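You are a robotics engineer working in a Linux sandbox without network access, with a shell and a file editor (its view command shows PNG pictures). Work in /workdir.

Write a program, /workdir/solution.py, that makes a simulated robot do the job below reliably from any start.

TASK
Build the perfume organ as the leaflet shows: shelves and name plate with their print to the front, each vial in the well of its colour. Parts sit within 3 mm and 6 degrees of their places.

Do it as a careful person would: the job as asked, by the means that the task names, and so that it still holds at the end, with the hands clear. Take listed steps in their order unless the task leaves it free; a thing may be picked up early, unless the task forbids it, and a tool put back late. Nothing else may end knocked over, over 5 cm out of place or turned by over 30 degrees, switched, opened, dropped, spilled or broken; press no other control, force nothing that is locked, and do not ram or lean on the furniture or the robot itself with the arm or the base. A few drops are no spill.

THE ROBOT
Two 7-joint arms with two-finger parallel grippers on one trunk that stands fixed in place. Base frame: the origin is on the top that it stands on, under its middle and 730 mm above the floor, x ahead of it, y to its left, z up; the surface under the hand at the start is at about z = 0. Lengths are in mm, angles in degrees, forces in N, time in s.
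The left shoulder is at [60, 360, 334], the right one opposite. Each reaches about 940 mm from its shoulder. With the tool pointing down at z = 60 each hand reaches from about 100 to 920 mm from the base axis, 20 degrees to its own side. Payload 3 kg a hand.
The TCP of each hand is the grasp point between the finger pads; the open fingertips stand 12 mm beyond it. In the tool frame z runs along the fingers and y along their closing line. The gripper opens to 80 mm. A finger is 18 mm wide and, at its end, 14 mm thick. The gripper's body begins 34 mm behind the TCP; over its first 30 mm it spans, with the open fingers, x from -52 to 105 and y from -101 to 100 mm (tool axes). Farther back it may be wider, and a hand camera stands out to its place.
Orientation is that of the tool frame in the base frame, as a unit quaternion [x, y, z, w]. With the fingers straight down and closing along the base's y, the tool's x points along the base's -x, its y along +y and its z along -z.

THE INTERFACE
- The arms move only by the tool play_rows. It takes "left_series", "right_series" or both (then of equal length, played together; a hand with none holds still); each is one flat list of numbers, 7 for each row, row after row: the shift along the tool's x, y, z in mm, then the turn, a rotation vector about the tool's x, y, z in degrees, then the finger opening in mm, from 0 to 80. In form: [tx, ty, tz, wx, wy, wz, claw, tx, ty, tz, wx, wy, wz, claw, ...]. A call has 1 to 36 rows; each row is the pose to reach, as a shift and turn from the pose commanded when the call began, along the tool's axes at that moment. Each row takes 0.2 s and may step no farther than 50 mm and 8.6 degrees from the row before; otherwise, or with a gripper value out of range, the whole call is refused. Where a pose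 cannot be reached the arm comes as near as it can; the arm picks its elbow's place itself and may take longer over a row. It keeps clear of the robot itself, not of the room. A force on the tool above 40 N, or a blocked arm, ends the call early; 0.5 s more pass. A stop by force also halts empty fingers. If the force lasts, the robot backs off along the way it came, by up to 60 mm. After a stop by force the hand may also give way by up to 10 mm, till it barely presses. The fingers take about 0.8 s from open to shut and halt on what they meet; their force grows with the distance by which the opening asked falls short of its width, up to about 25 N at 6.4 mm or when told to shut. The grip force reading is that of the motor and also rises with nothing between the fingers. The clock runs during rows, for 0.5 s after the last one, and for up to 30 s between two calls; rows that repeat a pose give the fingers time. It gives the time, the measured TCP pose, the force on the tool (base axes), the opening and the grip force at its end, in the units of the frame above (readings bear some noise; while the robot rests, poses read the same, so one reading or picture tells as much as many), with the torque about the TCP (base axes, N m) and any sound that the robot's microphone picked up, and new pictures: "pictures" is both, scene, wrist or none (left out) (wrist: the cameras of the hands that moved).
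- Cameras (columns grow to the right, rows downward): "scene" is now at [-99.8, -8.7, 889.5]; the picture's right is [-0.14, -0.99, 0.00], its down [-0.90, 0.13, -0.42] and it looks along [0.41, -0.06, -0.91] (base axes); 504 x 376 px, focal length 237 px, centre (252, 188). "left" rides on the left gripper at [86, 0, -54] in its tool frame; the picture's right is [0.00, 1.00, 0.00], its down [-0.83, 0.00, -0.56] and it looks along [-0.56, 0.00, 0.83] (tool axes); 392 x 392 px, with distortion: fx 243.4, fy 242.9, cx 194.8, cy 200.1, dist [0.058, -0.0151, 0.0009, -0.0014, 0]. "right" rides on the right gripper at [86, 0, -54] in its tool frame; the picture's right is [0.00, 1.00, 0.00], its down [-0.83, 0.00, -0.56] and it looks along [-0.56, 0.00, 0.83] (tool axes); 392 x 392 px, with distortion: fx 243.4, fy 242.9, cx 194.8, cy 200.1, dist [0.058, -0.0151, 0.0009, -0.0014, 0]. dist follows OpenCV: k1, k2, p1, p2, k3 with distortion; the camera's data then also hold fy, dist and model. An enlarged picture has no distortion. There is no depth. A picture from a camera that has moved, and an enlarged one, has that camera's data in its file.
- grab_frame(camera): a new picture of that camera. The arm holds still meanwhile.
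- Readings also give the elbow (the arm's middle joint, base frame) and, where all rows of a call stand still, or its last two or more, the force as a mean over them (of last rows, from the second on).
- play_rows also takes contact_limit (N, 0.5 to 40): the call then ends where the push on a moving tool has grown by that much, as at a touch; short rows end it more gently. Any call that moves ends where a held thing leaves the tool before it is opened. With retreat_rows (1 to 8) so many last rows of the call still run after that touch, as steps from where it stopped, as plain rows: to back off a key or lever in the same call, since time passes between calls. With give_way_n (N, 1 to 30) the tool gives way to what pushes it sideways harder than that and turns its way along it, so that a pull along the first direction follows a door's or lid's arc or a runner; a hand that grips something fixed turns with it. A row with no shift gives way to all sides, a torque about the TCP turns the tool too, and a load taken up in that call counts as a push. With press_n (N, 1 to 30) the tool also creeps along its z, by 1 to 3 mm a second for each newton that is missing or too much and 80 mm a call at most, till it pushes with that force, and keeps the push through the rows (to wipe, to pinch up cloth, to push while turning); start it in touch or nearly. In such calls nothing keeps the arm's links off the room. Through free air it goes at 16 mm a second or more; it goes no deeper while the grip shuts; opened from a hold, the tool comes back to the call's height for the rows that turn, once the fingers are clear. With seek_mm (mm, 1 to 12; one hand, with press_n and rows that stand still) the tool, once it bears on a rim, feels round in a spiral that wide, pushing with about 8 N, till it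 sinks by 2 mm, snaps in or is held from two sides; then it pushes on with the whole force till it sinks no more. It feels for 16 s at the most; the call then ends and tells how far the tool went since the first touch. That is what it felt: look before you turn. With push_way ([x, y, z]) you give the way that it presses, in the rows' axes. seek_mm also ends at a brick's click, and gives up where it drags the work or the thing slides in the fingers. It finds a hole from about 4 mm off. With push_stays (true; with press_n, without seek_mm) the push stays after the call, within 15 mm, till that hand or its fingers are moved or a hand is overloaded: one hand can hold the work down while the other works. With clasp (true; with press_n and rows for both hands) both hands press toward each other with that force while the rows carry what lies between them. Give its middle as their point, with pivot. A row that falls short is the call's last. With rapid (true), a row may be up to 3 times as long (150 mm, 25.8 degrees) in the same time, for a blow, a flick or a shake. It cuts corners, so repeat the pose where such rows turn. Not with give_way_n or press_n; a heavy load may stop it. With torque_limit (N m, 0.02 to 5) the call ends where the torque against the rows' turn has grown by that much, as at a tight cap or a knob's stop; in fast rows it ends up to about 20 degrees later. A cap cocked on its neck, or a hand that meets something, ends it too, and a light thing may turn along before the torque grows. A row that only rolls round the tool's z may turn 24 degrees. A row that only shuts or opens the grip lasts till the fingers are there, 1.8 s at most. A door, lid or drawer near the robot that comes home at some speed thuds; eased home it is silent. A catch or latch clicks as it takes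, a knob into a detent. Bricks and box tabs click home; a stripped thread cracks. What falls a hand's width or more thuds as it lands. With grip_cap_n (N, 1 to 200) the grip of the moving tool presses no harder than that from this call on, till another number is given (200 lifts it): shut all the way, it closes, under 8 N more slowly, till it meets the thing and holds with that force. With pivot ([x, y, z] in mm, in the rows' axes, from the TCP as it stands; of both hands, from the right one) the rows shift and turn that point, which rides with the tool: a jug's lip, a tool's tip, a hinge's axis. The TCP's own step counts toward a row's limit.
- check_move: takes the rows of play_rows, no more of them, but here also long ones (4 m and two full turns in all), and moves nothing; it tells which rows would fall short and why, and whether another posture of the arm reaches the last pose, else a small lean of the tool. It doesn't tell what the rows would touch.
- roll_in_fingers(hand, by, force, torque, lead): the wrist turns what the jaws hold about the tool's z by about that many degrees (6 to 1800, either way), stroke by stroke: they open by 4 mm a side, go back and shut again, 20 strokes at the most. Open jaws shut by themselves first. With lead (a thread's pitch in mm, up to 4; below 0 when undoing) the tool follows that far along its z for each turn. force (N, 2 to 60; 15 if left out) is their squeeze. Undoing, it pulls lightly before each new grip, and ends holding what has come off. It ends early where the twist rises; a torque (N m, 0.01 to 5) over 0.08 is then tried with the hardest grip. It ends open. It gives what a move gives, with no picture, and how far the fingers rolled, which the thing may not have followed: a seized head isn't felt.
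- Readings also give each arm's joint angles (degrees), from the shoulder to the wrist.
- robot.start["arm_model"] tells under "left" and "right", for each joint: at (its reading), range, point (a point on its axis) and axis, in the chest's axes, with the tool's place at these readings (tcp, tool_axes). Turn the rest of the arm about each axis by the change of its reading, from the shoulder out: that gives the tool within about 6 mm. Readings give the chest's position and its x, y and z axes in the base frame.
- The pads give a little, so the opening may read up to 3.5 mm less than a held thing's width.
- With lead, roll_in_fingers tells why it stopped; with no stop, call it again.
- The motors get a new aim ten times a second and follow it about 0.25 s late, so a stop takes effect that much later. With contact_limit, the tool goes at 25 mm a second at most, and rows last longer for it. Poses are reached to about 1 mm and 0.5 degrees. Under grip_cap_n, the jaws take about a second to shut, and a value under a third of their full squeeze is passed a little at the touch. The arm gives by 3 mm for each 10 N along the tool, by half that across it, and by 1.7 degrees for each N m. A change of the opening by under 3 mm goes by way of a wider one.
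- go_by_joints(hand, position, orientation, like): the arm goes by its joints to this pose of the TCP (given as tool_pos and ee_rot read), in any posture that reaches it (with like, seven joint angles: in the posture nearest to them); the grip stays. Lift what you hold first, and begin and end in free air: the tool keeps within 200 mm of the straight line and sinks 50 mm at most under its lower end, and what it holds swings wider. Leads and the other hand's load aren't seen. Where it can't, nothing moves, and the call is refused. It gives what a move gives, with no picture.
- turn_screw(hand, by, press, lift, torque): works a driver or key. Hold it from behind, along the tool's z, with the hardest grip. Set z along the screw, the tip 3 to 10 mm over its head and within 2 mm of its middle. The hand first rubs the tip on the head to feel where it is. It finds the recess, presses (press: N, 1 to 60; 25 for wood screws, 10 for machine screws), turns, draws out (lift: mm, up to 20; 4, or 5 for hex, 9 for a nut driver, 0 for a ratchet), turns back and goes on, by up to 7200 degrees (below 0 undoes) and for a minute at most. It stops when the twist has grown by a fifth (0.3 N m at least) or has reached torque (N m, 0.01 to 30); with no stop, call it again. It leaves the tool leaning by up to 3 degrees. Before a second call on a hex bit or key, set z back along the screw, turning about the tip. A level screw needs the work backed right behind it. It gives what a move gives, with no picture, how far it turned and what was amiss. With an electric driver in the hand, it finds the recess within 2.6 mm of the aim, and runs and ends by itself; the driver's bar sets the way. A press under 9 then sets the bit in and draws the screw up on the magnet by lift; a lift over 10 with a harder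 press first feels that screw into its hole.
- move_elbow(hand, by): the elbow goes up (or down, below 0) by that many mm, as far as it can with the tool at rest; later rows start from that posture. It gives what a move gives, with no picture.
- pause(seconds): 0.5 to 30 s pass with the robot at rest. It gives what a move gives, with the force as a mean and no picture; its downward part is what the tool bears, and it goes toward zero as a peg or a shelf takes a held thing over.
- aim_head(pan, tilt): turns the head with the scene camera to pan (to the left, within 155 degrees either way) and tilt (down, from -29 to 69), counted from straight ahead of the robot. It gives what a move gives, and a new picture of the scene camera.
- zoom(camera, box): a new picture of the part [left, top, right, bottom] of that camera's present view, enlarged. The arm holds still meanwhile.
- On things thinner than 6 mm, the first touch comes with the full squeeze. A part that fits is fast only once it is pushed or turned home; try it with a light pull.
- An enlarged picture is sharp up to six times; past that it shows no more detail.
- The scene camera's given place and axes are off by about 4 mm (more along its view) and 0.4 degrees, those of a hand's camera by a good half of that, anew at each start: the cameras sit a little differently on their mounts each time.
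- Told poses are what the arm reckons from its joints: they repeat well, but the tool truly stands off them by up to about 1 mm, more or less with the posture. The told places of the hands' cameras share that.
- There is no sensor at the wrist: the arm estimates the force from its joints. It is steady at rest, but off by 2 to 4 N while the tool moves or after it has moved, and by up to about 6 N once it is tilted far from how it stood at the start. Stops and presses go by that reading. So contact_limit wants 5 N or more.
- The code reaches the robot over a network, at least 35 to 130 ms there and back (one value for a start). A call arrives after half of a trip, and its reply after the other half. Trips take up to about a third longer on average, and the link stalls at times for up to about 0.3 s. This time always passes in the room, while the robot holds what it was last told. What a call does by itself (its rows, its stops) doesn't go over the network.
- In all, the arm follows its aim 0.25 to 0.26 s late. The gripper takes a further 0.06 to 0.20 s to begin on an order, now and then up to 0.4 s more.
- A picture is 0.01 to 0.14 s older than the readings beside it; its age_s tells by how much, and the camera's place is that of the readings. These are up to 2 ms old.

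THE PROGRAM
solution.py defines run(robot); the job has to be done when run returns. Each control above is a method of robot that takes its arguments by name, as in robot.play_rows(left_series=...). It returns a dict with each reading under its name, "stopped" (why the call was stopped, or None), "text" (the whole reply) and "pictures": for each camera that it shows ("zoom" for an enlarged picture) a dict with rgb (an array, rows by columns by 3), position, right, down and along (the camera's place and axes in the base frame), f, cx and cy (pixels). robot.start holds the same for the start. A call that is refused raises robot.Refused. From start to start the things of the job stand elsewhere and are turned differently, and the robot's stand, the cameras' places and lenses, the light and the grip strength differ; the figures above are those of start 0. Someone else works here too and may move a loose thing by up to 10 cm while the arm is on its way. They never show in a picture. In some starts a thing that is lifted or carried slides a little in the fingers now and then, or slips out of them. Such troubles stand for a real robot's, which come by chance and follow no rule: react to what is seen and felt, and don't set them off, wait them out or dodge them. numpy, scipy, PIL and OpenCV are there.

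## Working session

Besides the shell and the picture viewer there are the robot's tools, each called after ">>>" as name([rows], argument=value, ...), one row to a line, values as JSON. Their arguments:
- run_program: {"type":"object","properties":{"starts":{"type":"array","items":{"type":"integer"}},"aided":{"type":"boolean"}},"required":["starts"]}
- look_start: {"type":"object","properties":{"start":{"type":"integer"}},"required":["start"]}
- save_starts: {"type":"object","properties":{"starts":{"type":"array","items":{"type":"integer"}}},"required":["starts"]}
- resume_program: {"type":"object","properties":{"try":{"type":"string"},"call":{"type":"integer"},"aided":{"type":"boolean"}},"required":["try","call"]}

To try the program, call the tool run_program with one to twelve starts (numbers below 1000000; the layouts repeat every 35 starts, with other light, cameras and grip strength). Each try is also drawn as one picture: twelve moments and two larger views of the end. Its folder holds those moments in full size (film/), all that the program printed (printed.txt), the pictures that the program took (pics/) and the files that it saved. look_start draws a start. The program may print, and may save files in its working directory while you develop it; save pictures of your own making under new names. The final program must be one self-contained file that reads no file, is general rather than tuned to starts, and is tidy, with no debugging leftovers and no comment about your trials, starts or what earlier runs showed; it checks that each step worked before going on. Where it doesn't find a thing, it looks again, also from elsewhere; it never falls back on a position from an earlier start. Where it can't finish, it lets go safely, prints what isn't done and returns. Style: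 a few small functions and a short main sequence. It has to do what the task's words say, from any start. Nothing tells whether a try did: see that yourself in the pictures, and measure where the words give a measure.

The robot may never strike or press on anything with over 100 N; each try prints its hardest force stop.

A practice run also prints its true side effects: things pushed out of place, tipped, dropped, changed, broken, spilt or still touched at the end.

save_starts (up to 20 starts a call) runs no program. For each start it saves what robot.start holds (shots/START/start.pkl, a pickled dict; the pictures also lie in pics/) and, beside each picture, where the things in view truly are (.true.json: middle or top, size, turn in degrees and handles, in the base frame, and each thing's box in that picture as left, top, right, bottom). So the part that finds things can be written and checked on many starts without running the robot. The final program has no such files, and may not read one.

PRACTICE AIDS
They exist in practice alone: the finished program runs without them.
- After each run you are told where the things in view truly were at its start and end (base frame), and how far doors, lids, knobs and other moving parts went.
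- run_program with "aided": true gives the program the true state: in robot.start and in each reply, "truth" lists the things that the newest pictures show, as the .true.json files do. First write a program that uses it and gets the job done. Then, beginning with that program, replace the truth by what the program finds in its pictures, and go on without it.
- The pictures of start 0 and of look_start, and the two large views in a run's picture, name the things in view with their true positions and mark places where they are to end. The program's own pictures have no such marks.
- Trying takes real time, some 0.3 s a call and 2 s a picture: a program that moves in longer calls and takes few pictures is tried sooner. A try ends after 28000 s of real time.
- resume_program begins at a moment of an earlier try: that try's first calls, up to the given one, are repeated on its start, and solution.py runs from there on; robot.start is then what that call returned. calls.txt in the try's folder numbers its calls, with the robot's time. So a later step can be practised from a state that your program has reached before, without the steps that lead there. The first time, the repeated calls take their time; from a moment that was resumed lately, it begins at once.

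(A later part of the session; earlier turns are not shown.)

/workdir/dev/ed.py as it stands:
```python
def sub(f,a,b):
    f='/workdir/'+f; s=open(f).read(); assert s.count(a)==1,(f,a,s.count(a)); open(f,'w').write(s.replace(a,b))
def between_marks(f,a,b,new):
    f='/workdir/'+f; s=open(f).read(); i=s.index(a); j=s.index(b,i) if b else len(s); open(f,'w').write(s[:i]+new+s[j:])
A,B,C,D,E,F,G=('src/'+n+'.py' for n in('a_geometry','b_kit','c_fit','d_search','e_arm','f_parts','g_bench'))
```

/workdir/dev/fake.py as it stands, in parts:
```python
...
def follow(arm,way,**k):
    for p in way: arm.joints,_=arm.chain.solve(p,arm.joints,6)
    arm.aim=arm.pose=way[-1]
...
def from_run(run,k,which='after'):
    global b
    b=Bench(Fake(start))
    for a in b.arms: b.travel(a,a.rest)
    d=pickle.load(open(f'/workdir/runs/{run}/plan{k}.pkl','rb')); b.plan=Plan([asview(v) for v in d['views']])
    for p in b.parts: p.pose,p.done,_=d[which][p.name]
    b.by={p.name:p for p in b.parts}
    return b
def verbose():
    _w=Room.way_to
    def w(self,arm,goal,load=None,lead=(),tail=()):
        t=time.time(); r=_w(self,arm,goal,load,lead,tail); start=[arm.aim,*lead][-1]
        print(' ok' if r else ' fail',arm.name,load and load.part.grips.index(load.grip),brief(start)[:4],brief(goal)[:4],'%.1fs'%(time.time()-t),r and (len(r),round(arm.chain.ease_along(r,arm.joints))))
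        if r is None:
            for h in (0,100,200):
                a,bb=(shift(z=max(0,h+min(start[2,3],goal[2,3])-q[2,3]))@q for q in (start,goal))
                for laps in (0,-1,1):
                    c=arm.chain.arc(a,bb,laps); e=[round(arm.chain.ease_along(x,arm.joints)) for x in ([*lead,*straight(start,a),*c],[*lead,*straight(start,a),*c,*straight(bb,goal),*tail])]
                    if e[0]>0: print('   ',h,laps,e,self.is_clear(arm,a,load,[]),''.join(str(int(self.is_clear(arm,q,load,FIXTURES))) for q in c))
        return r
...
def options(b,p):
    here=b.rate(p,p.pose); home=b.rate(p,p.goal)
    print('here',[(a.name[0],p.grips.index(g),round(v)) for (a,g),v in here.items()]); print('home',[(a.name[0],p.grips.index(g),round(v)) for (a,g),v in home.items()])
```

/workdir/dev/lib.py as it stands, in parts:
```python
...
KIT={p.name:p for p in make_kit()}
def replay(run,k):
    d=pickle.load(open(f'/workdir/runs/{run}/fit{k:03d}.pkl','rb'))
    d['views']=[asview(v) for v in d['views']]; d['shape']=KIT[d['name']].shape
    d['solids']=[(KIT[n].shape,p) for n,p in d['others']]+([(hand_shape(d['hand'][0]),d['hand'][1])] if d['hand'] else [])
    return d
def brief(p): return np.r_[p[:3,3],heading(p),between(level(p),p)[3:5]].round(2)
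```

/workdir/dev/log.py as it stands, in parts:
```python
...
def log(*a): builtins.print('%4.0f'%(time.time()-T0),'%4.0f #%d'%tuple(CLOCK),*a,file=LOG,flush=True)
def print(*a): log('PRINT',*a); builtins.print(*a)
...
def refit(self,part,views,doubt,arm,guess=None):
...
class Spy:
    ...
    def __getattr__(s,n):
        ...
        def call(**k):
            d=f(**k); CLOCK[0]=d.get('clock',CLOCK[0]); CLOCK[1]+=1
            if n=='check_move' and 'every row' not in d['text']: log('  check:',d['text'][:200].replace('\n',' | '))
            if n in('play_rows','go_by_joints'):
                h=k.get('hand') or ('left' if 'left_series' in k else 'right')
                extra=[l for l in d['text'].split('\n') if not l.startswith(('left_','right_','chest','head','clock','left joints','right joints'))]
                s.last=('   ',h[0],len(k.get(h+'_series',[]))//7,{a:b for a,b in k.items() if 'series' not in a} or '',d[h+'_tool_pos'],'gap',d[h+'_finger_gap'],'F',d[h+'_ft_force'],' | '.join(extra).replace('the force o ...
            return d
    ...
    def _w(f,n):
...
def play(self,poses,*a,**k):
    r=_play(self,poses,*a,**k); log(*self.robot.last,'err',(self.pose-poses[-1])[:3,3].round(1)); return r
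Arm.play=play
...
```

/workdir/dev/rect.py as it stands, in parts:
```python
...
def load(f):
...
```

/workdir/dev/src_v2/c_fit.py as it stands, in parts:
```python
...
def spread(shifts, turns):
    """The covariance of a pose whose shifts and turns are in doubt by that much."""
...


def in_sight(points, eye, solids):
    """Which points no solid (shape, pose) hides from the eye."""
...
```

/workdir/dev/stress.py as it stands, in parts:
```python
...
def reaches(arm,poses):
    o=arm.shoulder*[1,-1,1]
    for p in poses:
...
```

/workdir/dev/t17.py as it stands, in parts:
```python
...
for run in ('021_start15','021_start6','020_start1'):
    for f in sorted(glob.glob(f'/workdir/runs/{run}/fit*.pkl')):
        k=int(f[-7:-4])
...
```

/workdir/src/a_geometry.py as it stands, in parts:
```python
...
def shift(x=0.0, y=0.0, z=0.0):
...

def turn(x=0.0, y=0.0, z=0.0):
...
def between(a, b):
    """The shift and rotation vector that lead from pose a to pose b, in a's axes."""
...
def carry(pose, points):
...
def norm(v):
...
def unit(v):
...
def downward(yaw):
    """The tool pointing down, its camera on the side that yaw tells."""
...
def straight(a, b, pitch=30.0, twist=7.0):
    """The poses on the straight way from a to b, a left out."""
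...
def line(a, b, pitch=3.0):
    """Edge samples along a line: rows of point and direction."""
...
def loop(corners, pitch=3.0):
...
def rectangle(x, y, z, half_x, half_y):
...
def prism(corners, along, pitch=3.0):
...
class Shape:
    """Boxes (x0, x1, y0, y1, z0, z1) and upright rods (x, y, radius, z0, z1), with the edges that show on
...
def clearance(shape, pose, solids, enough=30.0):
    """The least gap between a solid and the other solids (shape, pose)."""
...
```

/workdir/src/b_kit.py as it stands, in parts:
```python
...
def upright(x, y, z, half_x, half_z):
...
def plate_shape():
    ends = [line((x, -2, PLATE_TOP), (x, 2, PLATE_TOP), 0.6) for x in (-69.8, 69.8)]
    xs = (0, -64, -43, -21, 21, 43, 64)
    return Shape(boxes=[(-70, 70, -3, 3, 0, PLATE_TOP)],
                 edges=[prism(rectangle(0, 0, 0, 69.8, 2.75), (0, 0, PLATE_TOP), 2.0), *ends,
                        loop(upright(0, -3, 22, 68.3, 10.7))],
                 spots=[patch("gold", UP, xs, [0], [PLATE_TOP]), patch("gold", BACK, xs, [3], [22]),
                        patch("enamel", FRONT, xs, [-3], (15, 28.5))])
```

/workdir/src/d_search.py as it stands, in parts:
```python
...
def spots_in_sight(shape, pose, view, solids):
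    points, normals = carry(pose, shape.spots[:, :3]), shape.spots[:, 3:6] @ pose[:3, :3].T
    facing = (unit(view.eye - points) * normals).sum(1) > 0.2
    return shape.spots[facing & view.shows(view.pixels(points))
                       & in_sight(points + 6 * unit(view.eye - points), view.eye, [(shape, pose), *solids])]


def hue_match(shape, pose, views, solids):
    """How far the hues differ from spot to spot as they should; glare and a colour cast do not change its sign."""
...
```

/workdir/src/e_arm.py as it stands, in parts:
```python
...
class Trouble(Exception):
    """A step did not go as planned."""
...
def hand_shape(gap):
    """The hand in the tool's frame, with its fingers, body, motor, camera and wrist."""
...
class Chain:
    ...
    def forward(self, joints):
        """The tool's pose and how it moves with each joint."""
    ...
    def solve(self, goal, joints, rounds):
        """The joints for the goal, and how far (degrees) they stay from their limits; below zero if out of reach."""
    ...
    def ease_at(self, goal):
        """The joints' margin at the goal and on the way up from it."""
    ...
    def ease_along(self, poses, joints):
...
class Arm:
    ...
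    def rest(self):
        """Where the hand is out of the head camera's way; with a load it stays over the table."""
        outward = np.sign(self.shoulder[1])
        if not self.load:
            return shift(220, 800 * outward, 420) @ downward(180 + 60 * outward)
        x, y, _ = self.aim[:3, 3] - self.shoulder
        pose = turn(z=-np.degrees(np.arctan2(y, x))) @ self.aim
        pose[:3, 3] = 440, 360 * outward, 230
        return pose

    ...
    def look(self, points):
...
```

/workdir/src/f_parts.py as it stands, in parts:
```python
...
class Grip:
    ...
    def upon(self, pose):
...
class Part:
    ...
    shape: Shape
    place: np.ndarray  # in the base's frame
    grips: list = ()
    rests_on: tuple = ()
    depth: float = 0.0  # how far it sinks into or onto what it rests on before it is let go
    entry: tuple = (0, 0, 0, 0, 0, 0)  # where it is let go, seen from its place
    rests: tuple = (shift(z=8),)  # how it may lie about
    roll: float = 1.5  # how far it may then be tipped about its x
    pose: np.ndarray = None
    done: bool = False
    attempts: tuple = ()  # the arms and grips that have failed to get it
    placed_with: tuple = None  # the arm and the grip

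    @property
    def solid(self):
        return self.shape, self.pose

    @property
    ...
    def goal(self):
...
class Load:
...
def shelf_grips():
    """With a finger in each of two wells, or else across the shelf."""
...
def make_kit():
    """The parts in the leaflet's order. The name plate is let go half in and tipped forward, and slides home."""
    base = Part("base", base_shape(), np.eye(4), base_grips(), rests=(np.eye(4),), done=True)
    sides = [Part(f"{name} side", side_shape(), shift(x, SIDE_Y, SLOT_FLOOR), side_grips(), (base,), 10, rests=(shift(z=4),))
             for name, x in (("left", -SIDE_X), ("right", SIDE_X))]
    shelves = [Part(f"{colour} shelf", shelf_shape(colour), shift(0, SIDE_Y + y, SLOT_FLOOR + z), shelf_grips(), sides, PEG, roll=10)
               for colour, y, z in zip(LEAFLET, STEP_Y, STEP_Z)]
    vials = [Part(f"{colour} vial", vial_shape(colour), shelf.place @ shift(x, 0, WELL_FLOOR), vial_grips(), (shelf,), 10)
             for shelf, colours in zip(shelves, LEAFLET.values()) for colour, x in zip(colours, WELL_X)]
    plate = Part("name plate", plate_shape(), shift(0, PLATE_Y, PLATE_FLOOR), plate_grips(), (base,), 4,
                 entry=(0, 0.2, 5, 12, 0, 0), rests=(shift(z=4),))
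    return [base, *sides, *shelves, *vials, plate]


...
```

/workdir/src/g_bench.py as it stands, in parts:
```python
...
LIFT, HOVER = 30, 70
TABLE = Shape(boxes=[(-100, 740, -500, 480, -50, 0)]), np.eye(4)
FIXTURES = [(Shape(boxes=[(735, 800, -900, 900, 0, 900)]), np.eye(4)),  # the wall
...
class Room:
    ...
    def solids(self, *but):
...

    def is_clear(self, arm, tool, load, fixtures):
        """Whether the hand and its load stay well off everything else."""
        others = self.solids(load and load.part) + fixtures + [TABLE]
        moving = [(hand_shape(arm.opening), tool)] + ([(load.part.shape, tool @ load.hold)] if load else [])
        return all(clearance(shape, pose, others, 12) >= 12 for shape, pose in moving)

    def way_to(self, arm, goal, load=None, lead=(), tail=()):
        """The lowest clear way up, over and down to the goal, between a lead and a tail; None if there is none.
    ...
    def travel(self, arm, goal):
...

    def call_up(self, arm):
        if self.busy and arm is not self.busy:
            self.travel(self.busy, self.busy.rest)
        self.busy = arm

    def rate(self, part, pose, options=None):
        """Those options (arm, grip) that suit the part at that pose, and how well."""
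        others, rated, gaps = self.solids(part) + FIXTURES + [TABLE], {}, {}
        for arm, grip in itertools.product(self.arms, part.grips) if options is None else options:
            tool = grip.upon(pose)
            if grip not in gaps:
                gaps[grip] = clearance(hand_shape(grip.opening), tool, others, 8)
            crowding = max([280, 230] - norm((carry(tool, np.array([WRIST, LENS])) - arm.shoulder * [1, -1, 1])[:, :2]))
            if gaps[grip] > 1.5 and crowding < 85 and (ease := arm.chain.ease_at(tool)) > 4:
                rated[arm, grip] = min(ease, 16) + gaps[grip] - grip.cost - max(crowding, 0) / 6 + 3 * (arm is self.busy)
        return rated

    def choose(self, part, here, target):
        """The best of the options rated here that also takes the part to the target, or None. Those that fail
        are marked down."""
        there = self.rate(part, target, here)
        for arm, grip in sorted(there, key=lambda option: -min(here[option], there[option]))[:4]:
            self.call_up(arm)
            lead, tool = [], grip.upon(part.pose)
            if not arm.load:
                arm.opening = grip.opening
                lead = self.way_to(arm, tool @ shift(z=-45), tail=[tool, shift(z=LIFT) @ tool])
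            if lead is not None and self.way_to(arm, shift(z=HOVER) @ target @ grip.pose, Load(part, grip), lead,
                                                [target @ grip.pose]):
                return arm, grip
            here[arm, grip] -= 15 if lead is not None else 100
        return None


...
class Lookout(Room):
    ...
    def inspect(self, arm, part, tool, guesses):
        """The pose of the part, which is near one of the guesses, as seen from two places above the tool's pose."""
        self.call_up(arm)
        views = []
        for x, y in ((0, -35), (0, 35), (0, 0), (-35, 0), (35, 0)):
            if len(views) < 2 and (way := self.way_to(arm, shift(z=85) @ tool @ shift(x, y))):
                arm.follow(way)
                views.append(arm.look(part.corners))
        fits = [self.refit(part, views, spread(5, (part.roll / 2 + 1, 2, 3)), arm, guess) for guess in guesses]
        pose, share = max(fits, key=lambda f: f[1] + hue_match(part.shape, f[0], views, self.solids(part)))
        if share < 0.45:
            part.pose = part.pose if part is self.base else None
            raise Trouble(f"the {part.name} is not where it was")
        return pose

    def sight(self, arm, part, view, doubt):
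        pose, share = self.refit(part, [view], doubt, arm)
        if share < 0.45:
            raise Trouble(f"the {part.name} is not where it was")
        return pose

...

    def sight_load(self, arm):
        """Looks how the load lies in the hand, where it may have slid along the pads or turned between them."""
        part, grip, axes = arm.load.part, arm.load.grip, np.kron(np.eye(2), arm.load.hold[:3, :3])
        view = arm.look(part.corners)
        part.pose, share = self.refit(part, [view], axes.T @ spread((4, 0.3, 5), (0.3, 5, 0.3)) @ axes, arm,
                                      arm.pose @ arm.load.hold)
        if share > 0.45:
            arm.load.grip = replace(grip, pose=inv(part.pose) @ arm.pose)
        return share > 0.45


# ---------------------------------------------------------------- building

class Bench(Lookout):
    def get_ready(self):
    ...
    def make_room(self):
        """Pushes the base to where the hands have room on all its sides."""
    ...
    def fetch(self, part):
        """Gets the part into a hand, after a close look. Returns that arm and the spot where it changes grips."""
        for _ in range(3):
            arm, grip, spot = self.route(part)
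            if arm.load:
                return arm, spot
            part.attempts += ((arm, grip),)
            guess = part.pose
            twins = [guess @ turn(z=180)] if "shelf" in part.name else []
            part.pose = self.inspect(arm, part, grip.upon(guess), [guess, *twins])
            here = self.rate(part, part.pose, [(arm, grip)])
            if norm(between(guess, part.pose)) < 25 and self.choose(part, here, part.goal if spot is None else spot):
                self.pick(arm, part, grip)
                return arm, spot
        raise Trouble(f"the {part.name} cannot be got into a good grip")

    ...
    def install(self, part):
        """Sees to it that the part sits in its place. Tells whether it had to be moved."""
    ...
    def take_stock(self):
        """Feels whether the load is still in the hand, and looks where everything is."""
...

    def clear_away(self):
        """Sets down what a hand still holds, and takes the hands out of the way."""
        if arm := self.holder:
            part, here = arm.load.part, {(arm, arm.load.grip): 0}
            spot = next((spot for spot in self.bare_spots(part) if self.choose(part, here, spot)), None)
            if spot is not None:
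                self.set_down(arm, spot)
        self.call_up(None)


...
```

```bash
cd /workdir; cat > solution.py <<'E'
def run(robot):
    r=robot.start
    print({k:r[k] for k in r if k.startswith('left') })
E
cat > dev/t20.py <<'E'
from fake import *
import fake
b=from_run('024_start10',1); verbose()
print(np.degrees(b.arms[0].chain.low),np.degrees(b.arms[0].chain.high))
p=b.by['left side']; options(b,p)
arm=b.arms[0]; g=p.grips[0]
b.travel(arm,g.upon(p.pose)@shift(z=-45)); follow(arm,[g.upon(p.pose),shift(z=30)@g.upon(p.pose)]); arm.load=Load(p,g)
print(np.degrees(arm.joints))
b.way_to(arm,shift(z=70)@p.goal@g.pose,arm.load)
b.way_to(arm,arm.rest,arm.load)
E
cd dev; python3 t20.py
```

```text
[-164.  -99. -164.    6. -164.  -33. -209.] [164.  99. 164. 174. 164. 179. 119.]
here [('l', 0, 21), ('l', 2, 16), ('l', 3, 19), ('l', 4, 14), ('r', 0, 12), ('r', 1, 18), ('r', 2, 17), ('r', 3, 10), ('r', 4, 13), ('r', 5, 16)]
home [('l', 0, 24), ('l', 1, 22), ('l', 2, 22), ('l', 3, 22), ('l', 4, 20), ('l', 5, 20), ('r', 0, 24), ('r', 1, 22), ('r', 2, 22), ('r', 3, 22), ('r', 4, 20), ('r', 5, 20)]
 ok left None [ 220.  800.  420. -120.] [ 398.97 -369.94  124.02    1.86] 0.1s (53, 21)
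[  64.66   71.2     1.09   37.09   -0.92   71.52 -112.85]
 ok left 0 [ 398.92 -370.13  109.02    1.86] [422.56 104.44 151.33   6.66] 0.1s (21, 26)
 ok left 0 [ 398.92 -370.13  109.02    1.86] [440.   360.   230.    66.96] 0.2s (31, 17)
```

>>> resume_program(try="024_start10", call=33)

```text
start 10: the program ran to its end; ended at 67 s after 0 calls; force stops 0; side effects: og cheek is still touched; picture: runs/026_start10/film.png
truly, at the start (base frame, mm): organ base middle [388.0, 6.0, 8.0], turned -83.0 degrees; stepped side middle [368.0, -369.0, 52.0], turned -88.0 degrees; stepped side middle [370.0, -415.0, 52.0], turned -88.0 degrees; green organ shelf middle [333.0, 299.0, 20.0], turned -100.0 degrees; black essence vial middle [436.0, -264.0, 43.0], turned -88.0 degrees; red essence vial middle [291.0, -214.0, 43.0], turned -88.0 degrees; blue essence vial middle [366.0, -321.0, 43.0], turned -88.0 degrees; pink organ shelf middle [430.0, 318.0, 20.0], turned 81.0 degrees; pink essence vial middle [434.0, -209.0, 43.0], turned -88.0 degrees; purple essence vial middle [294.0, -324.0, 43.0], turned -88.0 degrees; white essence vial middle [364.0, -266.0, 43.0], turned -88.0 degrees; cream organ shelf middle [209.0, 373.0, 17.0], turned 118.0 degrees; yellow essence vial middle [363.0, -211.0, 43.0], turned -88.0 degrees; orange essence vial middle [438.0, -319.0, 43.0], turned -88.0 degrees; green essence vial middle [293.0, -269.0, 43.0], turned -88.0 degrees; name plate middle [471.0, 275.0, 21.0], turned -100.0 degrees
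truly, at the end (base frame, mm): organ base middle [388.0, 6.0, 8.0], turned -83.0 degrees; stepped side middle [368.0, -371.0, 81.0], turned -88.0 degrees; stepped side middle [370.0, -415.0, 52.0], turned -88.0 degrees; red essence vial middle [291.0, -214.0, 43.0], turned -88.0 degrees; blue essence vial middle [366.0, -321.0, 43.0], turned -88.0 degrees; pink organ shelf middle [430.0, 318.0, 20.0], turned 81.0 degrees; purple essence vial middle [294.0, -324.0, 43.0], turned -88.0 degrees; white essence vial middle [364.0, -266.0, 43.0], turned -88.0 degrees; cream organ shelf middle [209.0, 373.0, 17.0], turned 118.0 degrees; yellow essence vial middle [363.0, -211.0, 43.0], turned -88.0 degrees; green essence vial middle [293.0, -269.0, 43.0], turned -88.0 degrees; name plate middle [471.0, 275.0, 21.0], turned -100.0 degrees; essence board middle [366.0, -311.0, 7.0], turned -88.0 degrees; organ leaflet middle [631.0, -21.0, 133.0], turned -90.0 degrees
{'left_tool_pos': [401.6, -369.5, 108.6], 'left_ee_rot': [1.0, 0.02, 0.0, 0.0], 'left_ft_force': [0.8, -0.8, -0.7], 'left_moment': [0.17, 0.03, -0.01], 'left_finger_gap': 7.8, 'left_gripper_force': 27.4, 'left_joint angles': [59.9, 73.2, 14.2, 34.5, -14.2, 73.3, -109.5], 'left_elbow': [206.0, 68.1, 348.8], "left joints allow a turn about the tool's z of": [100.0, -230.0]}
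```

```bash
cd /workdir; cat > dev/t20.py <<'E'
from fake import *
import fake
b=from_run('024_start10',1); verbose()
p=b.by['left side']
arm=b.arms[0]; g=p.grips[0]
arm.load=Load(p,g); arm.opening=0.
arm.aim=arm.pose=shift(401.6,-369.5,108.6)@downward(2.3); arm.joints=np.radians([59.9, 73.2, 14.2, 34.5, -14.2, 73.3, -109.5])
print(between(arm.pose,arm.chain.forward(arm.joints)[0]))
goal=shift(z=70)@p.goal@g.pose
b.way_to(arm,goal,arm.load)
b.way_to(arm,arm.rest,arm.load)
for rise in range(0,251,25):
    a,bb=(shift(z=max(0, rise + min(arm.aim[2, 3], goal[2, 3]) - q[2, 3])) @ q for q in (arm.aim, goal))
    way=[*straight(arm.aim,a),*arm.chain.arc(a,bb,0)]; j=arm.joints; out=[]
    for q in way: j,m=arm.chain.solve(q,j,6); out.append(round(m))
    print(rise,b.is_clear(arm,a,arm.load,[]),out)
E
cd dev; python3 t20.py
```

```text
[ 0.58 -0.48  0.57  0.01  0.01  0.04]
 fail left 0 [ 401.6 -369.5  108.6    2.3] [422.56 104.44 151.33   6.66] 0.7s None
    0 0 [26, 26] True 000001111111111
 fail left 0 [ 401.6 -369.5  108.6    2.3] [440.   360.   230.    67.21] 0.7s None
    0 0 [17, 17] True 000000011111111111111111111
0 True [39, 46, 52, 56, 61, 66, 65, 59, 53, 48, 44, 40, 35, 30, 26]
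25 True [28, 41, 48, 53, 58, 63, 67, 65, 59, 53, 48, 44, 40, 35, 30, 26]
50 True [28, 27, 43, 50, 55, 60, 64, 69, 65, 59, 53, 49, 44, 40, 35, 30, 26]
75 True [28, 27, 19, -245, -368, -392, -411, -427, -441, -454, -466, -478, -489, -499, -510, -522, -535, -546]
100 True [28, 27, 19, -3, 46, 53, 59, 64, 68, 73, 66, 60, 55, 50, 45, 41, 36, 32, 27]
125 True [28, 27, 19, -3, -6, 46, 54, 60, 65, 70, 74, 67, 61, 56, 51, 46, 42, 38, 33, 29]
150 True [29, 26, -3, -6, -11, -18, -438, -464, -474, -484, -492, -501, -509, -517, -525, -533, -541, -551, -556, -556]
175 True [29, 26, 27, -12, -28, -71, 39, 55, 62, 68, 73, 77, 70, 64, 59, 54, 49, 45, 41, 36, 32]
200 True [29, 26, -2, -5, -10, -15, -22, 11, -301, -505, -514, -520, -526, -532, -538, -544, -550, -557, -564, -568, -567, -567]
225 True [29, 26, 26, -4, -10, -14, -35, -39, -5, 47, 60, 69, 75, 80, 74, 68, 63, 58, 53, 49, 45, 40, 36]
250 True [29, 26, 18, -14, -24, -18, -37, -46, -54, -15, 0, -438, -544, -556, -560, -564, -568, -573, -578, -583, -585, -584, -582, -582]
```

```bash
cd /workdir; ls runs/024_start10/ | grep -v "^fit" | tr '\n' ' '; cat > dev/t21.py <<'E'
from fake import *
import fake
b=from_run('024_start10',1); 
st=pickle.load(open('/workdir/runs/024_start10/state593.pkl','rb'))
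for p in b.parts: p.pose,p.done,_=st['parts'][p.name]
p=b.by['name plate']; options(b,p); why=None
arm=b.arms[0]; g=p.grips[0]
b.travel(arm,g.upon(p.pose)@shift(z=-45)); follow(arm,[g.upon(p.pose),shift(z=30)@g.upon(p.pose)]); arm.load=Load(p,g); arm.opening=0.
b.travel(arm,shift(z=70)@p.goal@g.pose); follow(arm,straight(arm.aim,shift(z=18)@p.goal@g.pose))
print(np.degrees(arm.joints))
verbose()
b.way_to(arm,arm.rest,arm.load)
print(arm.chain.ease_at(arm.rest))
E
cd dev; python3 t21.py
```

```text
calls.txt film film.png log.txt pics plan1.jpg plan1.pkl plan3.jpg plan3.pkl printed.txt solution.py state105.pkl state15.pkl state200.pkl state236.pkl state271.pkl state309.pkl state344.pkl state380.pkl state41.pkl state416.pkl state452.pkl state488.pkl state523.pkl state558.pkl state593.pkl state64.pkl here [('l', 1, 24)]
home [('l', 0, 19), ('l', 1, 12), ('r', 0, 19), ('r', 1, 15)]
[ 72.3   33.13  -7.19 113.42 -17.38  64.97  -2.39]
 ok left 0 [317.65 -68.3   65.55 104.88] [440.   360.   230.   163.85] 0.2s (23, 38)
37.77006083546055
```

```bash
cd /workdir/dev; sed -i 's/g=p.grips\[0\]/g=p.grips[1]/' t21.py; cat >> t21.py <<'E'
goal=arm.rest
for rise in range(0,251,50):
  for laps in (0,-1,1):
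    a,bb=(shift(z=max(0, rise + min(arm.aim[2, 3], goal[2, 3]) - q[2, 3])) @ q for q in (arm.aim, goal))
    way=[*straight(arm.aim,a),*arm.chain.arc(a,bb,laps)]; j=arm.joints; out=[]
    for q in way: j,m=arm.chain.solve(q,j,6); out.append(round(m))
    print(rise,laps,b.is_clear(arm,a,arm.load,[]),out[:25],np.degrees(j).round())
E
python3 t21.py | cut -c1-220
```

```text
here [('l', 1, 24)]
home [('l', 0, 19), ('l', 1, 12), ('r', 0, 19), ('r', 1, 15)]
[ 47.26  11.01   3.92 152.44 155.78  19.9  -10.47]
 fail left 1 [301.81  62.75  65.55 -91.09] [440.   360.   230.   -40.22] 1.5s None
    0 0 [4, 4] False 00001111
    100 0 [6, 6] True 11000011111111
    200 0 [1, 1] True 11111111111111
0.26986632848093245
0 0 False [11, 15, 19, 18, 17, 15, 12, 4] [ 26. -25. -14. 170.  73.  -4.  82.]
0 -1 False [18, 18, 15, 13, 10, 8, 6, 3, 1, -11, -32, -49, -60, -65, -66, -65, -63, -61, -59, -57, -57, -57, -58, -58, -59] [  20.  -25.  -40.  174.  -47.   -6. -190.]
0 1 False [2, -19, -48, -75, -93, -73, -19, 2, 6, 11, 15, 18, 18, 16, 13, 10, 7, 4, 2, 0, -3, -11, -36, -69, -104] [ 123.   61. -112.  169.  102.   54.   78.]
50 0 True [12, 16, 18, 19, 18, 18, 17, 17, 16, 15, 14, 13, 12, 10, 8, 6] [ 16. -24.  -4. 168.  82.   0.  74.]
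50 -1 True [12, 16, 17, 14, 12, 9, 6, 4, 1, -8, -30, -49, -61, -67, -67, -64, -60, -56, -51, -48, -45, -44, -44, -45, -47] [  20.  -25.  -40.  174.  -46.   -6. -191.]
50 1 True [12, 16, 8, -6, -58, -115, -178, -244, -308, -363, -404, -436, -463, -492, -517, -417, -26, 1, 0, -4, -10, -17, -31, -50, -69] [ 22. -24. -10. 169.  78.  -2.  77.]
100 0 True [12, 16, 18, 17, 16, 16, 15, 15, 14, 13, 13, 12, 11, 10, 9, 9, 7, 6] [ 16. -24.  -4. 168.  82.   0.  74.]
100 -1 True [12, 16, 18, 17, 13, 10, 7, 5, 2, 0, -24, -45, -59, -65, -66, -62, -56, -50, -43, -37, -32, -28, -26, -25, -26] [  20.  -25.  -40.  174.  -44.   -6. -191.]
100 1 True [12, 16, 18, 17, 19, 12, -4, -50, -27, 0, 4, 9, 14, 19, 20, 19, 15, 12, 9, 7, 4, 1, -8, -30, -51] [ 28. -26. -16. 171.  69.  -5.  85.]
150 0 True [12, 19, 17, 15, 10, 10, 10, 9, 9, 9, 9, 8, 8, 8, 7, 7, 6, 4, 3] [ 29. -26. -18. 171.  65.  -5.  88.]
150 -1 True [12, 19, 17, 15, 10, 7, 5, 2, 0, -24, -42, -53, -58, -58, -55, -49, -42, -34, -26, -18, -12, -7, -4, -2, -3] [  20.  -25.  -39.  174.  -44.   -6. -192.]
150 1 True [12, 19, 17, 15, 10, 13, 15, 17, 18, 18, 17, 17, 16, 15, 12, 7, 3, -8, -30, -51, -69, -87, -104, -123, -142] [ 123.   61. -112.  169.  102.   54.   78.]
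200 0 True [12, 18, 18, 15, 12, 5, 2, 2, 2, 1, 1, 1, 1, 1, 1, 1, 1, 1, 1, 1, 1] [  7. -33.   1. 173.  47.   7. 106.]
200 -1 True [12, 18, 18, 15, 12, 5, 2, 1, 0, -9, -18, -24, -28, -29, -27, -22, -16, -9, 0, 1, 2, 2, 3, 4, 4] [  20.  -36.  -36.  174.  -34.    5. -199.]
200 1 True [12, 18, 18, 15, 12, 5, 2, 2, 2, -6, -17, -27, -40, -59, -86, -117, -149, -184, -218, -247, -275, -311, -348, -392, -441] [-109.  -99.   80.  174. -164.  141.  116.]
250 0 True [12, 18, 18, 16, 12, 6, 2, 2, 4, 3, 4, 3, 3, 3, 3, 3, 3, 3, 3, 3, 3, 3, 3] [ -5. -43.   8. 171.  40.  20. 114.]
250 -1 True [12, 18, 18, 16, 12, 6, 2, 2, 4, 4, 3, 3, 2, 2, 2, 2, 2, 3, 4, 4, 5, 6, 7, 8, 9] [  20.  -47.  -32.  172.  -28.   18. -201.]
250 1 True [12, 18, 18, 16, 12, 6, 2, 2, 4, 2, -10, -21, -31, -42, -55, -72, -93, -119, -146, -171, -193, -221, -254, -288, -325] [-138.  -99.   59.  174. -164.  159.  119.]
```

```bash
cd /workdir/dev; cat > t22.py <<'E'
from lib import *
import os
PRI=[((0.4,0.3,0.4),(0.3,0.4,0.3)),((0.5,0.3,5),(0.3,0.7,0.3)),((4,0.3,5),(0.3,5,0.3))]
for run in sys.argv[1:]:
    hold={}
    for f in sorted(glob.glob(f'/workdir/runs/{run}/fit*.pkl')):
        k=int(f[-7:-4]); d=pickle.load(open(f,'rb'))
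        if abs(np.trace(d['doubt'])-66.27)>.01: 
            if d['hand'][0]>KIT[d['name']].grips[0].width+5 and d['name'] in hold and len(d['views'])>1: hold.pop(d['name'])
            continue
        d=replay(run,k); tool=d['hand'][1]
        h=hold.setdefault(d['name'],inv(tool)@d['guess']); guess=tool@h
        axes=np.kron(np.eye(2),h[:3,:3]); out=[]
        for p in PRI:
            pose,s=fit(d['shape'],guess,d['views'],axes.T@spread(*p)@axes,d['solids'])
            m=shift(*d['shape'].middle); six=axes@between(guess@m,pose@m)
            out.append('%.2f [%5.1f %5.1f %5.1f]'%(s,six[0],six[2],six[4]))
        if 'vial' not in d['name'] or k%4==0 or float(out[0][:4])<.7: print(run[-2:],k,'%-12s'%d['name'],' | '.join(out))
E
(python3 t22.py 024_start6 > a.txt & python3 t22.py 024_start10 > b.txt; wait); cat a.txt b.txt
```

```text
t6 6 left side    0.97 [  0.6   0.4  -0.2] | 1.00 [  0.4   1.1   0.5] | 1.00 [  0.5   1.2   0.7]
t6 8 left side    1.00 [  0.7   0.3  -0.3] | 0.97 [  0.6   0.6   0.0] | 1.00 [  0.8   0.2  -0.2]
t6 14 right side   0.93 [  0.3   0.3  -0.3] | 0.95 [  0.4   0.6  -0.0] | 0.99 [  1.9   0.1  -0.2]
t6 16 right side   0.95 [  0.5   0.2  -0.2] | 0.96 [  0.6   0.6   0.1] | 0.96 [  2.0  -0.2  -0.3]
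t6 28 cream shelf  0.99 [  1.3   0.4  -0.2] | 1.00 [  1.4   0.4  -0.3] | 1.00 [  1.8  -0.0   0.1]
t6 32 cream shelf  0.98 [  1.3   0.4  -0.2] | 0.99 [  1.4   0.4  -0.2] | 0.99 [  1.9  -0.0   0.2]
t6 44 rose shelf   0.84 [  0.0  -0.2   0.0] | 0.84 [  0.0  -0.2   0.1] | 0.84 [  0.0  -0.2   0.1]
t6 48 rose shelf   0.85 [ -0.1  -0.2  -0.0] | 0.85 [ -0.1  -0.2  -0.0] | 0.85 [ -0.1  -0.2  -0.1]
t6 57 teal shelf   0.61 [  1.2   1.2  -0.2] | 0.91 [ -0.6   5.5  -0.0] | 0.86 [ -1.4   5.2  -3.0]
t6 61 teal shelf   0.60 [  1.4   1.1  -0.3] | 0.92 [ -0.7   5.5  -0.2] | 0.76 [ -1.4   4.5  -7.5]
t6 65 teal shelf   0.47 [  1.1   1.0  -0.3] | 0.90 [ -0.7   5.2  -0.4] | 0.90 [ -0.8   5.3  -0.5]
t6 69 teal shelf   0.52 [  1.1   1.1   0.0] | 0.89 [ -0.8   5.2  -0.4] | 0.88 [ -1.4   5.0  -3.1]
t6 146 name plate   0.98 [ -0.2  -0.4  -0.1] | 0.98 [  0.1  -0.7   0.1] | 0.98 [  0.9  -1.8   2.1]
t6 150 name plate   1.00 [  0.5   0.4   0.2] | 1.00 [  0.5   0.5   0.2] | 1.00 [  5.4  -3.4   3.1]
t6 151 name plate   0.81 [  0.3   0.6   0.2] | 0.76 [ -0.0   0.9   0.0] | 0.99 [  8.5  -4.2  -0.0]
10 4 left side    0.98 [  0.1  -0.2   0.2] | 1.00 [ -0.1  -1.4  -0.6] | 1.00 [ -0.0  -1.6  -0.7]
10 6 left side    0.97 [  0.1  -0.2   0.2] | 1.00 [ -0.0  -1.5  -0.6] | 1.00 [  0.0  -1.7  -0.7]
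10 12 right side   0.95 [ -0.2  -0.2   0.4] | 0.95 [ -0.1  -0.3   0.4] | 1.00 [ -2.5   0.5   0.3]
10 14 right side   0.94 [ -0.1  -0.3   0.4] | 0.95 [ -0.0  -0.3   0.4] | 0.98 [ -1.9  -1.3  -1.1]
10 27 cream shelf  0.78 [ -0.2  -0.2   0.1] | 0.78 [ -0.2  -0.3   0.1] | 0.78 [ -0.3  -0.2   0.1]
10 31 cream shelf  0.78 [ -0.1  -0.3   0.1] | 0.78 [  0.0  -0.3   0.1] | 0.78 [ -0.0  -0.3   0.1]
10 40 rose shelf   0.95 [ -0.2  -0.8   0.0] | 0.95 [ -0.1  -0.9   0.0] | 0.95 [ -0.1  -0.9   0.0]
10 44 rose shelf   0.97 [ -0.1  -0.8   0.0] | 0.98 [ -0.0  -0.9   0.0] | 0.98 [ -0.0  -0.9   0.0]
10 53 teal shelf   0.98 [ -0.1  -0.4  -0.1] | 0.98 [  0.0  -0.5  -0.1] | 0.98 [  0.0  -0.5  -0.2]
10 57 teal shelf   0.98 [ -0.1  -0.5  -0.2] | 0.98 [  0.0  -0.6  -0.2] | 0.79 [ -0.4  -1.1  -3.7]
10 135 name plate   1.00 [  0.1  -0.5  -0.1] | 1.00 [  0.5  -0.9   0.2] | 1.00 [  3.7  -3.2   1.5]
10 137 name plate   0.99 [ -0.0  -0.6  -0.1] | 0.99 [  0.5  -1.1   0.3] | 0.99 [  5.3  -4.0   0.3]
10 138 name plate   0.97 [  0.0  -0.4  -0.1] | 0.91 [  0.4  -0.7  -0.0] | 0.98 [  8.1  -5.5   0.4]
```

```bash
cd /workdir/dev; cat > t23.py <<'E'
from lib import *
def plate(w):
    ends = [line((x, -2, PLATE_TOP), (x, 2, PLATE_TOP), 0.6) for x in (-69.8, 69.8)]
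    s=plate_shape(); return Shape(s.boxes,(),[prism(rectangle(0, 0, 0, 69.8, w), (0, 0, PLATE_TOP), 2.0), *ends,loop(upright(0, -3, 22, 68.3, 10.7))],[s.spots])
for f in sorted(glob.glob('/workdir/runs/0[12]*/fit*.pkl')):
    d=pickle.load(open(f,'rb'))
    if d.get('name')!='name plate' or 'others' not in d: continue
    run,k=f.split('/')[-2],int(f[-7:-4])
    try: d=replay(run,k)
    except Exception as e: continue
    tool=d['hand'][1]; out=[]
    if d['hand'][0]<8:
        if prev!=run: h=inv(tool)@d['guess']
        prev=run; guess=tool@h; axes=np.kron(np.eye(2),h[:3,:3]); doubt=axes.T@spread((4,0.3,5),(0.3,5,0.3))@axes; tag='hand'
    else: prev=None; guess=d['guess']; doubt=d['doubt']; axes=np.eye(6); tag='%d'%len(d['views'])
    for w in (2.75,2.9,3.0):
        pose,s=fit(plate(w),guess,d['views'],doubt,d['solids']); m=shift(*d['shape'].middle); six=axes@between(guess@m,pose@m)
        out.append('%.2f [%5.1f %5.1f %5.1f] z%5.1f'%(s,six[0],six[2],six[4],pose[2,3]))
    print(run,k,tag,' | '.join(out))
E
python3 t23.py
```

```text
019_start0 1 3 0.89 [ -0.9   0.4  -0.0] z  4.4 | 0.87 [ -0.9   0.3  -0.0] z  4.3 | 0.86 [ -0.9   0.4  -0.1] z  4.4
020_start0 1 2 0.93 [  0.1  -0.9   0.3] z  3.1 | 0.87 [ -0.1  -0.4   0.1] z  3.6 | 0.82 [ -0.1  -0.2   0.3] z  3.8
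020_start0 3 hand 1.00 [  1.3  -1.5   0.2] z 84.8 | 0.99 [ -1.8   0.7  -0.7] z 81.4 | 0.99 [ -3.9   2.0  -1.2] z 79.1
020_start0 5 2 0.87 [  0.5  -3.9   0.6] z  8.3 | 0.81 [  0.5  -3.4   1.2] z  8.8 | 0.80 [  0.6  -3.2   1.2] z  9.0
024_start10 132 2 0.93 [ -3.3   0.1   1.2] z  4.1 | 0.89 [ -3.2   0.1   0.9] z  4.1 | 0.88 [ -3.2   0.5   1.0] z  4.5
024_start10 133 1 1.00 [  0.2   0.1   0.0] z  4.2 | 1.00 [  0.2  -0.1  -0.0] z  4.0 | 1.00 [  0.2  -0.2  -0.0] z  3.9
024_start10 135 hand 1.00 [  3.7  -3.2   1.5] z 86.8 | 1.00 [  0.7  -1.2   1.0] z 83.5 | 1.00 [ -1.5   0.1   0.9] z 81.2
024_start10 137 hand 0.99 [  5.3  -4.0   0.3] z 31.6 | 0.99 [  2.0  -1.9  -0.0] z 28.1 | 0.99 [ -0.2  -0.5  -0.1] z 25.8
024_start10 138 hand 0.98 [  8.1  -5.5   0.4] z 72.6 | 0.97 [  5.4  -3.6  -0.4] z 69.4 | 0.99 [  3.2  -2.3  -0.3] z 67.2
024_start6 144 2 0.97 [  4.8  -1.7   0.5] z  2.6 | 0.94 [  4.8  -1.3   0.5] z  2.9 | 0.86 [  4.8  -1.0   0.6] z  3.2
024_start6 145 1 1.00 [  1.0   0.0   0.0] z  2.6 | 1.00 [  1.0  -0.1   0.0] z  2.4 | 1.00 [  1.0  -0.2  -0.0] z  2.4
024_start6 146 hand 0.98 [  0.9  -1.8   2.1] z 85.1 | 1.00 [ -1.9  -0.4   2.5] z 82.3 | 1.00 [ -3.8   0.8   2.6] z 80.3
024_start6 147 2 0.98 [ -1.0   0.7   0.3] z 14.0 | 0.96 [ -1.2   0.6   0.5] z 13.9 | 0.97 [ -0.9   0.8   0.8] z 14.2
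024_start6 148 1 1.00 [  0.6   0.1   0.0] z 14.1 | 1.00 [  0.6   0.1  -0.0] z 14.1 | 1.00 [  0.6  -0.0  -0.0] z 14.0
024_start6 150 hand 1.00 [  5.4  -3.4   3.1] z 87.9 | 1.00 [  2.4  -1.4   2.7] z 84.6 | 1.00 [  0.2  -0.0   2.5] z 82.3
024_start6 151 hand 0.99 [  8.5  -4.2  -0.0] z 73.4 | 0.95 [  5.1  -2.2  -0.0] z 69.9 | 0.96 [  3.1  -0.9  -0.0] z 67.8
```

```bash
cd /workdir/dev; cat > e1.py <<'E'
from ed import *
sub(D,"in_sight(points + 6 * unit(view.eye - points), view.eye","in_sight(points + 5.5 * normals, view.eye")
sub(B,"69.8, 2.75)","69.8, 2.85)")
E
python3 e1.py; cat > t24.py <<'E'
from lib import *
for f in sorted(glob.glob('/workdir/runs/02[0-4]*/fit*.pkl')):
    d=pickle.load(open(f,'rb'))
    if 'shelf' not in d.get('name','') or 'others' not in d or not (len(d['views'])==2): continue
    run,k=f.split('/')[-2],int(f[-7:-4]); d=replay(run,k); pose,s=d['result']
    print(run,k,d['name'],brief(pose)[:4].round(),'%.2f'%s,'hue %.2f twin %.2f'%tuple(hue_match(d['shape'],p,d['views'],d['solids'][:-1]) for p in (pose,pose@turn(z=180))))
E
python3 t24.py | awk 'NR%2==1'
```

```text
021_start15 15 cream shelf [198. 271.   6.  74.] 0.97 hue 0.65 twin 0.44
021_start15 25 cream shelf [329.  42.  88.  21.] 0.97 hue 0.68 twin 0.52
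021_start15 27 rose shelf [417. 269.  12. -90.] 0.86 hue 0.39 twin 0.07
021_start15 37 rose shelf [346.   1.  60.  21.] 0.95 hue 0.68 twin 0.19
021_start15 39 teal shelf [347. 268.  12. -90.] 0.94 hue 0.61 twin 0.21
021_start15 49 teal shelf [363. -40.  32.  21.] 0.97 hue 0.81 twin 0.42
021_start6 15 cream shelf [259. 288.  12. -81.] 0.90 hue 0.58 twin 0.05
021_start6 25 cream shelf [271.  17.  88. -82.] 0.94 hue 0.61 twin 0.06
021_start6 27 rose shelf [391. 348.  12. -86.] 0.88 hue 0.39 twin -0.03
021_start6 37 rose shelf [227.  11.  60. -82.] 0.92 hue 0.55 twin -0.03
022_start10 17 cream shelf [211. 373.   9. 118.] 0.97 hue 0.65 twin 0.46
022_start10 21 cream shelf [241.   1.   0.  90.] 0.93 hue 0.72 twin 0.36
022_start10 32 cream shelf [450.  14.  88. -83.] 0.90 hue 0.54 twin 0.00
022_start10 34 rose shelf [431. 318.  12.  81.] 0.83 hue 0.54 twin 0.18
022_start10 45 rose shelf [405.   8.  60. -83.] 0.90 hue 0.50 twin 0.00
022_start10 47 teal shelf [ 333.  299.   12. -100.] 0.93 hue 0.61 twin 0.19
022_start10 58 teal shelf [360.   4.  32. -83.] 0.92 hue 0.63 twin 0.18
022_start6 18 cream shelf [259. 288.  12. -81.] 0.90 hue 0.58 twin 0.05
022_start6 29 cream shelf [371.  21.  88. -82.] 0.93 hue 0.57 twin 0.02
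022_start6 31 rose shelf [390. 348.  12. -86.] 0.86 hue 0.41 twin -0.05
022_start6 42 rose shelf [327.  15.  60. -82.] 0.93 hue 0.50 twin -0.02
022_start6 44 teal shelf [328. 299.  12. -81.] 0.92 hue 0.61 twin 0.20
022_start6 55 teal shelf [282.   9.  32. -82.] 0.91 hue 0.64 twin 0.19
024_start10 17 cream shelf [211. 372.   9. 118.] 0.98 hue 0.72 twin 0.50
024_start10 19 cream shelf [211. 372.   9. 118.] 0.98 hue 0.67 twin 0.48
024_start10 21 cream shelf [211. 372.   8. -62.] 0.95 hue 0.47 twin 0.64
024_start10 32 cream shelf [449.  15.  88. -83.] 0.98 hue 0.47 twin 0.66
024_start10 34 rose shelf [431. 319.  12.  81.] 0.85 hue 0.57 twin 0.19
024_start10 45 rose shelf [405.   9.  60. -83.] 0.91 hue 0.49 twin -0.01
024_start10 47 teal shelf [ 333.  299.   12. -100.] 0.93 hue 0.59 twin 0.19
024_start10 58 teal shelf [361.   4.  32. -83.] 0.91 hue 0.59 twin 0.17
024_start6 19 cream shelf [257. 287.  12. -81.] 1.00 hue 0.67 twin 0.27
024_start6 22 cream shelf [255. 287.  12. -81.] 0.99 hue 0.66 twin 0.26
024_start6 33 cream shelf [383.  20.  89. -82.] 1.00 hue 0.65 twin 0.26
024_start6 35 rose shelf [390. 348.  12. -86.] 0.88 hue 0.39 twin -0.03
024_start6 38 rose shelf [390. 345.  12. -87.] 0.86 hue 0.40 twin -0.03
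024_start6 49 rose shelf [342.  15.  60. -82.] 0.92 hue 0.55 twin 0.02
024_start6 51 teal shelf [328. 299.  12. -81.] 0.92 hue 0.61 twin 0.19
024_start6 70 teal shelf [297.   9.  32. -83.] 0.90 hue 0.64 twin 0.18
```

```bash
cd /workdir/dev; cat > e2.py <<'E'
from ed import *
between_marks(G,"    def is_clear(","    def call_up(",'''    def is_clear(self, arm, poses, load, fixtures, gap=12):
        """Whether the hand and its load stay that far off everything else at all these poses."""
        others = self.solids(load and load.part) + fixtures + [TABLE]
        moving = [(hand_shape(arm.opening), np.eye(4))] + ([(load.part.shape, load.hold)] if load else [])
        return all(clearance(shape, tool @ hold, others, gap) >= gap for tool in poses for shape, hold in moving)

    def way_to(self, arm, goal, load=None, lead=(), tail=(), detours=DETOURS[:1]):
        """The lowest clear way up, over and down to the goal, between a lead and a tail; None if there is none.
        A detour tells how far it slants on the way up and on the way down."""
        start = [arm.aim, *lead][-1]
        for detour in detours:
            refusals = 0
            for height in min(start[2, 3], goal[2, 3]) + np.arange(0, 251, 25):
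                a, b = (shift(*slant, max(0, height - p[2, 3])) @ p for p, slant in zip((start, goal), detour))
                up, down = straight(start, a), straight(b, goal)
                for laps in (0, -1, 1) if refusals < 3 and self.is_clear(arm, [a], load, []) else ():
                    cruise = arm.chain.arc(a, b, laps)
                    way = [*lead, *up, *cruise, *down, goal, *tail]
                    if arm.chain.ease_along(way, arm.joints) < 2 - 2 * detour[1].any():
                        continue
                    slants = (straight(start, a, 8) + straight(b, goal, 8)) if detour.any() else []
                    if not (self.is_clear(arm, cruise, load, FIXTURES) and self.is_clear(arm, slants, load, FIXTURES, 2)):
                        break
                    if arm.reaches(way):
                        return way
                    refusals += 1
        return None

    def travel(self, arm, goal):
        way = self.way_to(arm, goal, arm.load, detours=DETOURS)
        if not way:
            raise Trouble(f"the {arm.name} arm finds no way")
        arm.follow(way)

''')
sub(G,"TABLE = Shape(","DETOURS = np.r_[[[[0, 0], [0, 0]], [[90, 0], [0, 0]]], np.random.default_rng(0).uniform(-1, 1, (20, 2, 2)) * [[130], [60]]]\nTABLE = Shape(")
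sub(G,"""Load(part, grip), lead,
                                                [target @ grip.pose]):""","""Load(part, grip), lead,
                                                [target @ grip.pose], DETOURS[:2]):""")
sub(G,"""                rated[arm, grip] = min(ease, 16) + gaps[grip] - grip.cost - max(crowding, 0) / 6 + 3 * (arm is self.busy)
""","""                strain = max(crowding, 0) / 6 + max(norm((carry(tool, WRIST) - arm.shoulder)[:2]) - 720, 0) / 12
                rated[arm, grip] = min(ease, 16) + gaps[grip] - grip.cost - strain + 3 * (arm is self.busy)
""")
sub(E,'''        pose[:3, 3] = 440, 360 * outward, 230
''','''        pose[:3, 3] = 470 - pose[0, :3] @ WRIST / 2, 380 * outward, 230
''')
between_marks(G,"        pose, share = max(fits, key=lambda f: f[1] + hue","    def sight(self",'''        pose, share = max(fits, key=lambda f: f[1])
        if share < 0.45:
            part.pose = part.pose if part is self.base else None
            raise Trouble(f"the {part.name} is not where it was")
        twins = [pose @ turn(z=180)] if part.two_faced else []
        return max([pose, *twins], key=lambda p: hue_match(part.shape, p, views, self.solids(part)))

''')
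sub(G,'''            twins = [guess @ turn(z=180)] if "shelf" in part.name else []
            part.pose = self.inspect(arm, part, grip.upon(guess), [guess, *twins])
''','''            part.pose = self.inspect(arm, part, grip.upon(guess), [guess])
''')
sub(F,'''    pose: np.ndarray = None
    done''','''    two_faced: bool = False  # whether its colours alone tell its front from its back
    pose: np.ndarray = None
    done''')
sub(F,"shelf_grips(), sides, PEG, roll=10)\n","shelf_grips(), sides, PEG,\n                    roll=10, two_faced=True)\n")
between_marks(G,"    def sight_load(","\n\n# ---------------------------------------------------------------- building",'''    def sight_load(self, arm):
        """Looks how the load lies in the hand. That it has slid along the fingers, or even turned between them,
        is believed only where it fits clearly better."""
        part, grip, axes = arm.load.part, arm.load.grip, np.kron(np.eye(2), arm.load.hold[:3, :3])
        view = arm.look(part.corners)
        doubts = spread(0.4, 0.3), spread((0.5, 0.3, 5), (0.3, 0.7, 0.3)), spread((4, 0.3, 5), (0.3, 5, 0.3))
        fits = [self.refit(part, [view], axes.T @ doubt @ axes, arm, arm.pose @ arm.load.hold) for doubt in doubts]
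        part.pose, share = fits[np.argmax(np.subtract([share for _, share in fits], (0, 0.03, 0.2)))]
        if share > 0.45:
            arm.load.grip = replace(grip, pose=inv(part.pose) @ arm.pose)
        return share > 0.45
''')
between_marks(G,"def run(robot):",None,'''def attempt(robot, work):
    """What the work returns; None, with a word on why, if it went wrong."""
    try:
        return work()
    except (Trouble, robot.Refused) as why:
        print(why)
        return None


def run(robot):
    bench, progress = Bench(robot), []
    while not attempt(robot, bench.build):
        progress.append(sum(part.done for part in bench.parts))
        if progress.count(progress[-1]) > 5 or len(progress) > 30:
            break
    attempt(robot, bench.clear_away)
    print("not done:", [part.name for part in bench.parts if not part.done])
''')
sub(G,"    def clear_away(self):",'''    def build(self):
        """Looks over the table and installs what is missing. Tells whether there was nothing left to move."""
        self.take_stock() if self.plan else self.get_ready()
        self.make_room()
        return not any([self.install(part) for part in self.parts if not part.done])

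    def clear_away(self):''')
sub('dev/log.py',".split('stops so far')[0][:330]","[:330]")
sub('dev/log.py',"'left joints','right joints'))]","'left joints','right joints')) and 'stops so far' not in l[:40]]")
sub('dev/log.py',"'err',(self.pose-poses[-1])[:3,3].round(1))","'err',(self.pose-poses[-1])[:3,3].round(1),r and 'contact_limit' not in k and 'WHY '+r or '',len(poses)>7 and 'contact_limit' not in k and np.degrees(self.joints).round().astype(int).tolist() or '')")
sub('dev/fake.py',"def w(self,arm,goal,load=None,lead=(),tail=()):\n        t=time.time(); r=_w(self,arm,goal,load,lead,tail);","def w(self,arm,goal,load=None,lead=(),tail=(),detours=DETOURS[:1]):\n        t=time.time(); r=_w(self,arm,goal,load,lead,tail,detours);")
sub('dev/fake.py',"self.is_clear(arm,a,load,[]),''.join(str(int(self.is_clear(arm,q,load,FIXTURES)))","self.is_clear(arm,[a],load,[]),''.join(str(int(self.is_clear(arm,[q],load,FIXTURES)))")
E
python3 e2.py; grep -n "is_clear" ../src/*.py | cut -c1-120
sed -i 's/^b.way_to(arm,goal,arm.load)/b.way_to(arm,goal,arm.load,detours=DETOURS)/; s/^b.way_to(arm,arm.rest,arm.load)/b.way_to(arm,arm.rest,arm.load,detours=DETOURS)/; /^goal=arm.rest/,$d; /^for rise/,$d' t20.py t21.py; python3 t20.py; python3 t21.py; sed -i "s/'shelf' not in/'plate' not in/" t24.py; python3 t24.py
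```

```text
../src/g_bench.py:30:    def is_clear(self, arm, poses, load, fixtures, gap=12):
../src/g_bench.py:45:                for laps in (0, -1, 1) if refusals < 3 and self.is_clear(arm, [a], load, []) else (
../src/g_bench.py:51:                    if not (self.is_clear(arm, cruise, load, FIXTURES) and self.is_clear(arm, slant
[ 0.58 -0.48  0.57  0.01  0.01  0.04]
 ok left 0 [ 401.6 -369.5  108.6    2.3] [422.56 104.44 151.33   6.66] 0.9s (24, 26)
 ok left 0 [ 401.6 -369.5  108.6    2.3] [470.   380.   230.    67.21] 1.3s (34, 22)
here [('l', 1, 24)]
home [('l', 0, 19), ('l', 1, 12), ('r', 0, 19), ('r', 1, 15)]
[ 47.26  11.01   3.92 152.44 155.78  19.9  -10.47]
 ok left 1 [301.81  62.75  65.55 -91.09] [532.14 380.   230.   -40.22] 0.2s (18, 10)
11.944484504762466
020_start0 1 name plate [485. 280.   3. -89.] 0.93 hue 0.00 twin 0.00
020_start0 5 name plate [317. -17.   8. -92.] 0.87 hue 0.00 twin -0.00
024_start10 132 name plate [472. 275.   4. -99.] 0.93 hue -0.00 twin 0.00
024_start6 144 name plate [467. 323.   3. -81.] 0.97 hue 0.00 twin 0.00
024_start6 147 name plate [ 469. -250.   14.  -90.] 0.98 hue -0.00 twin 0.00
```

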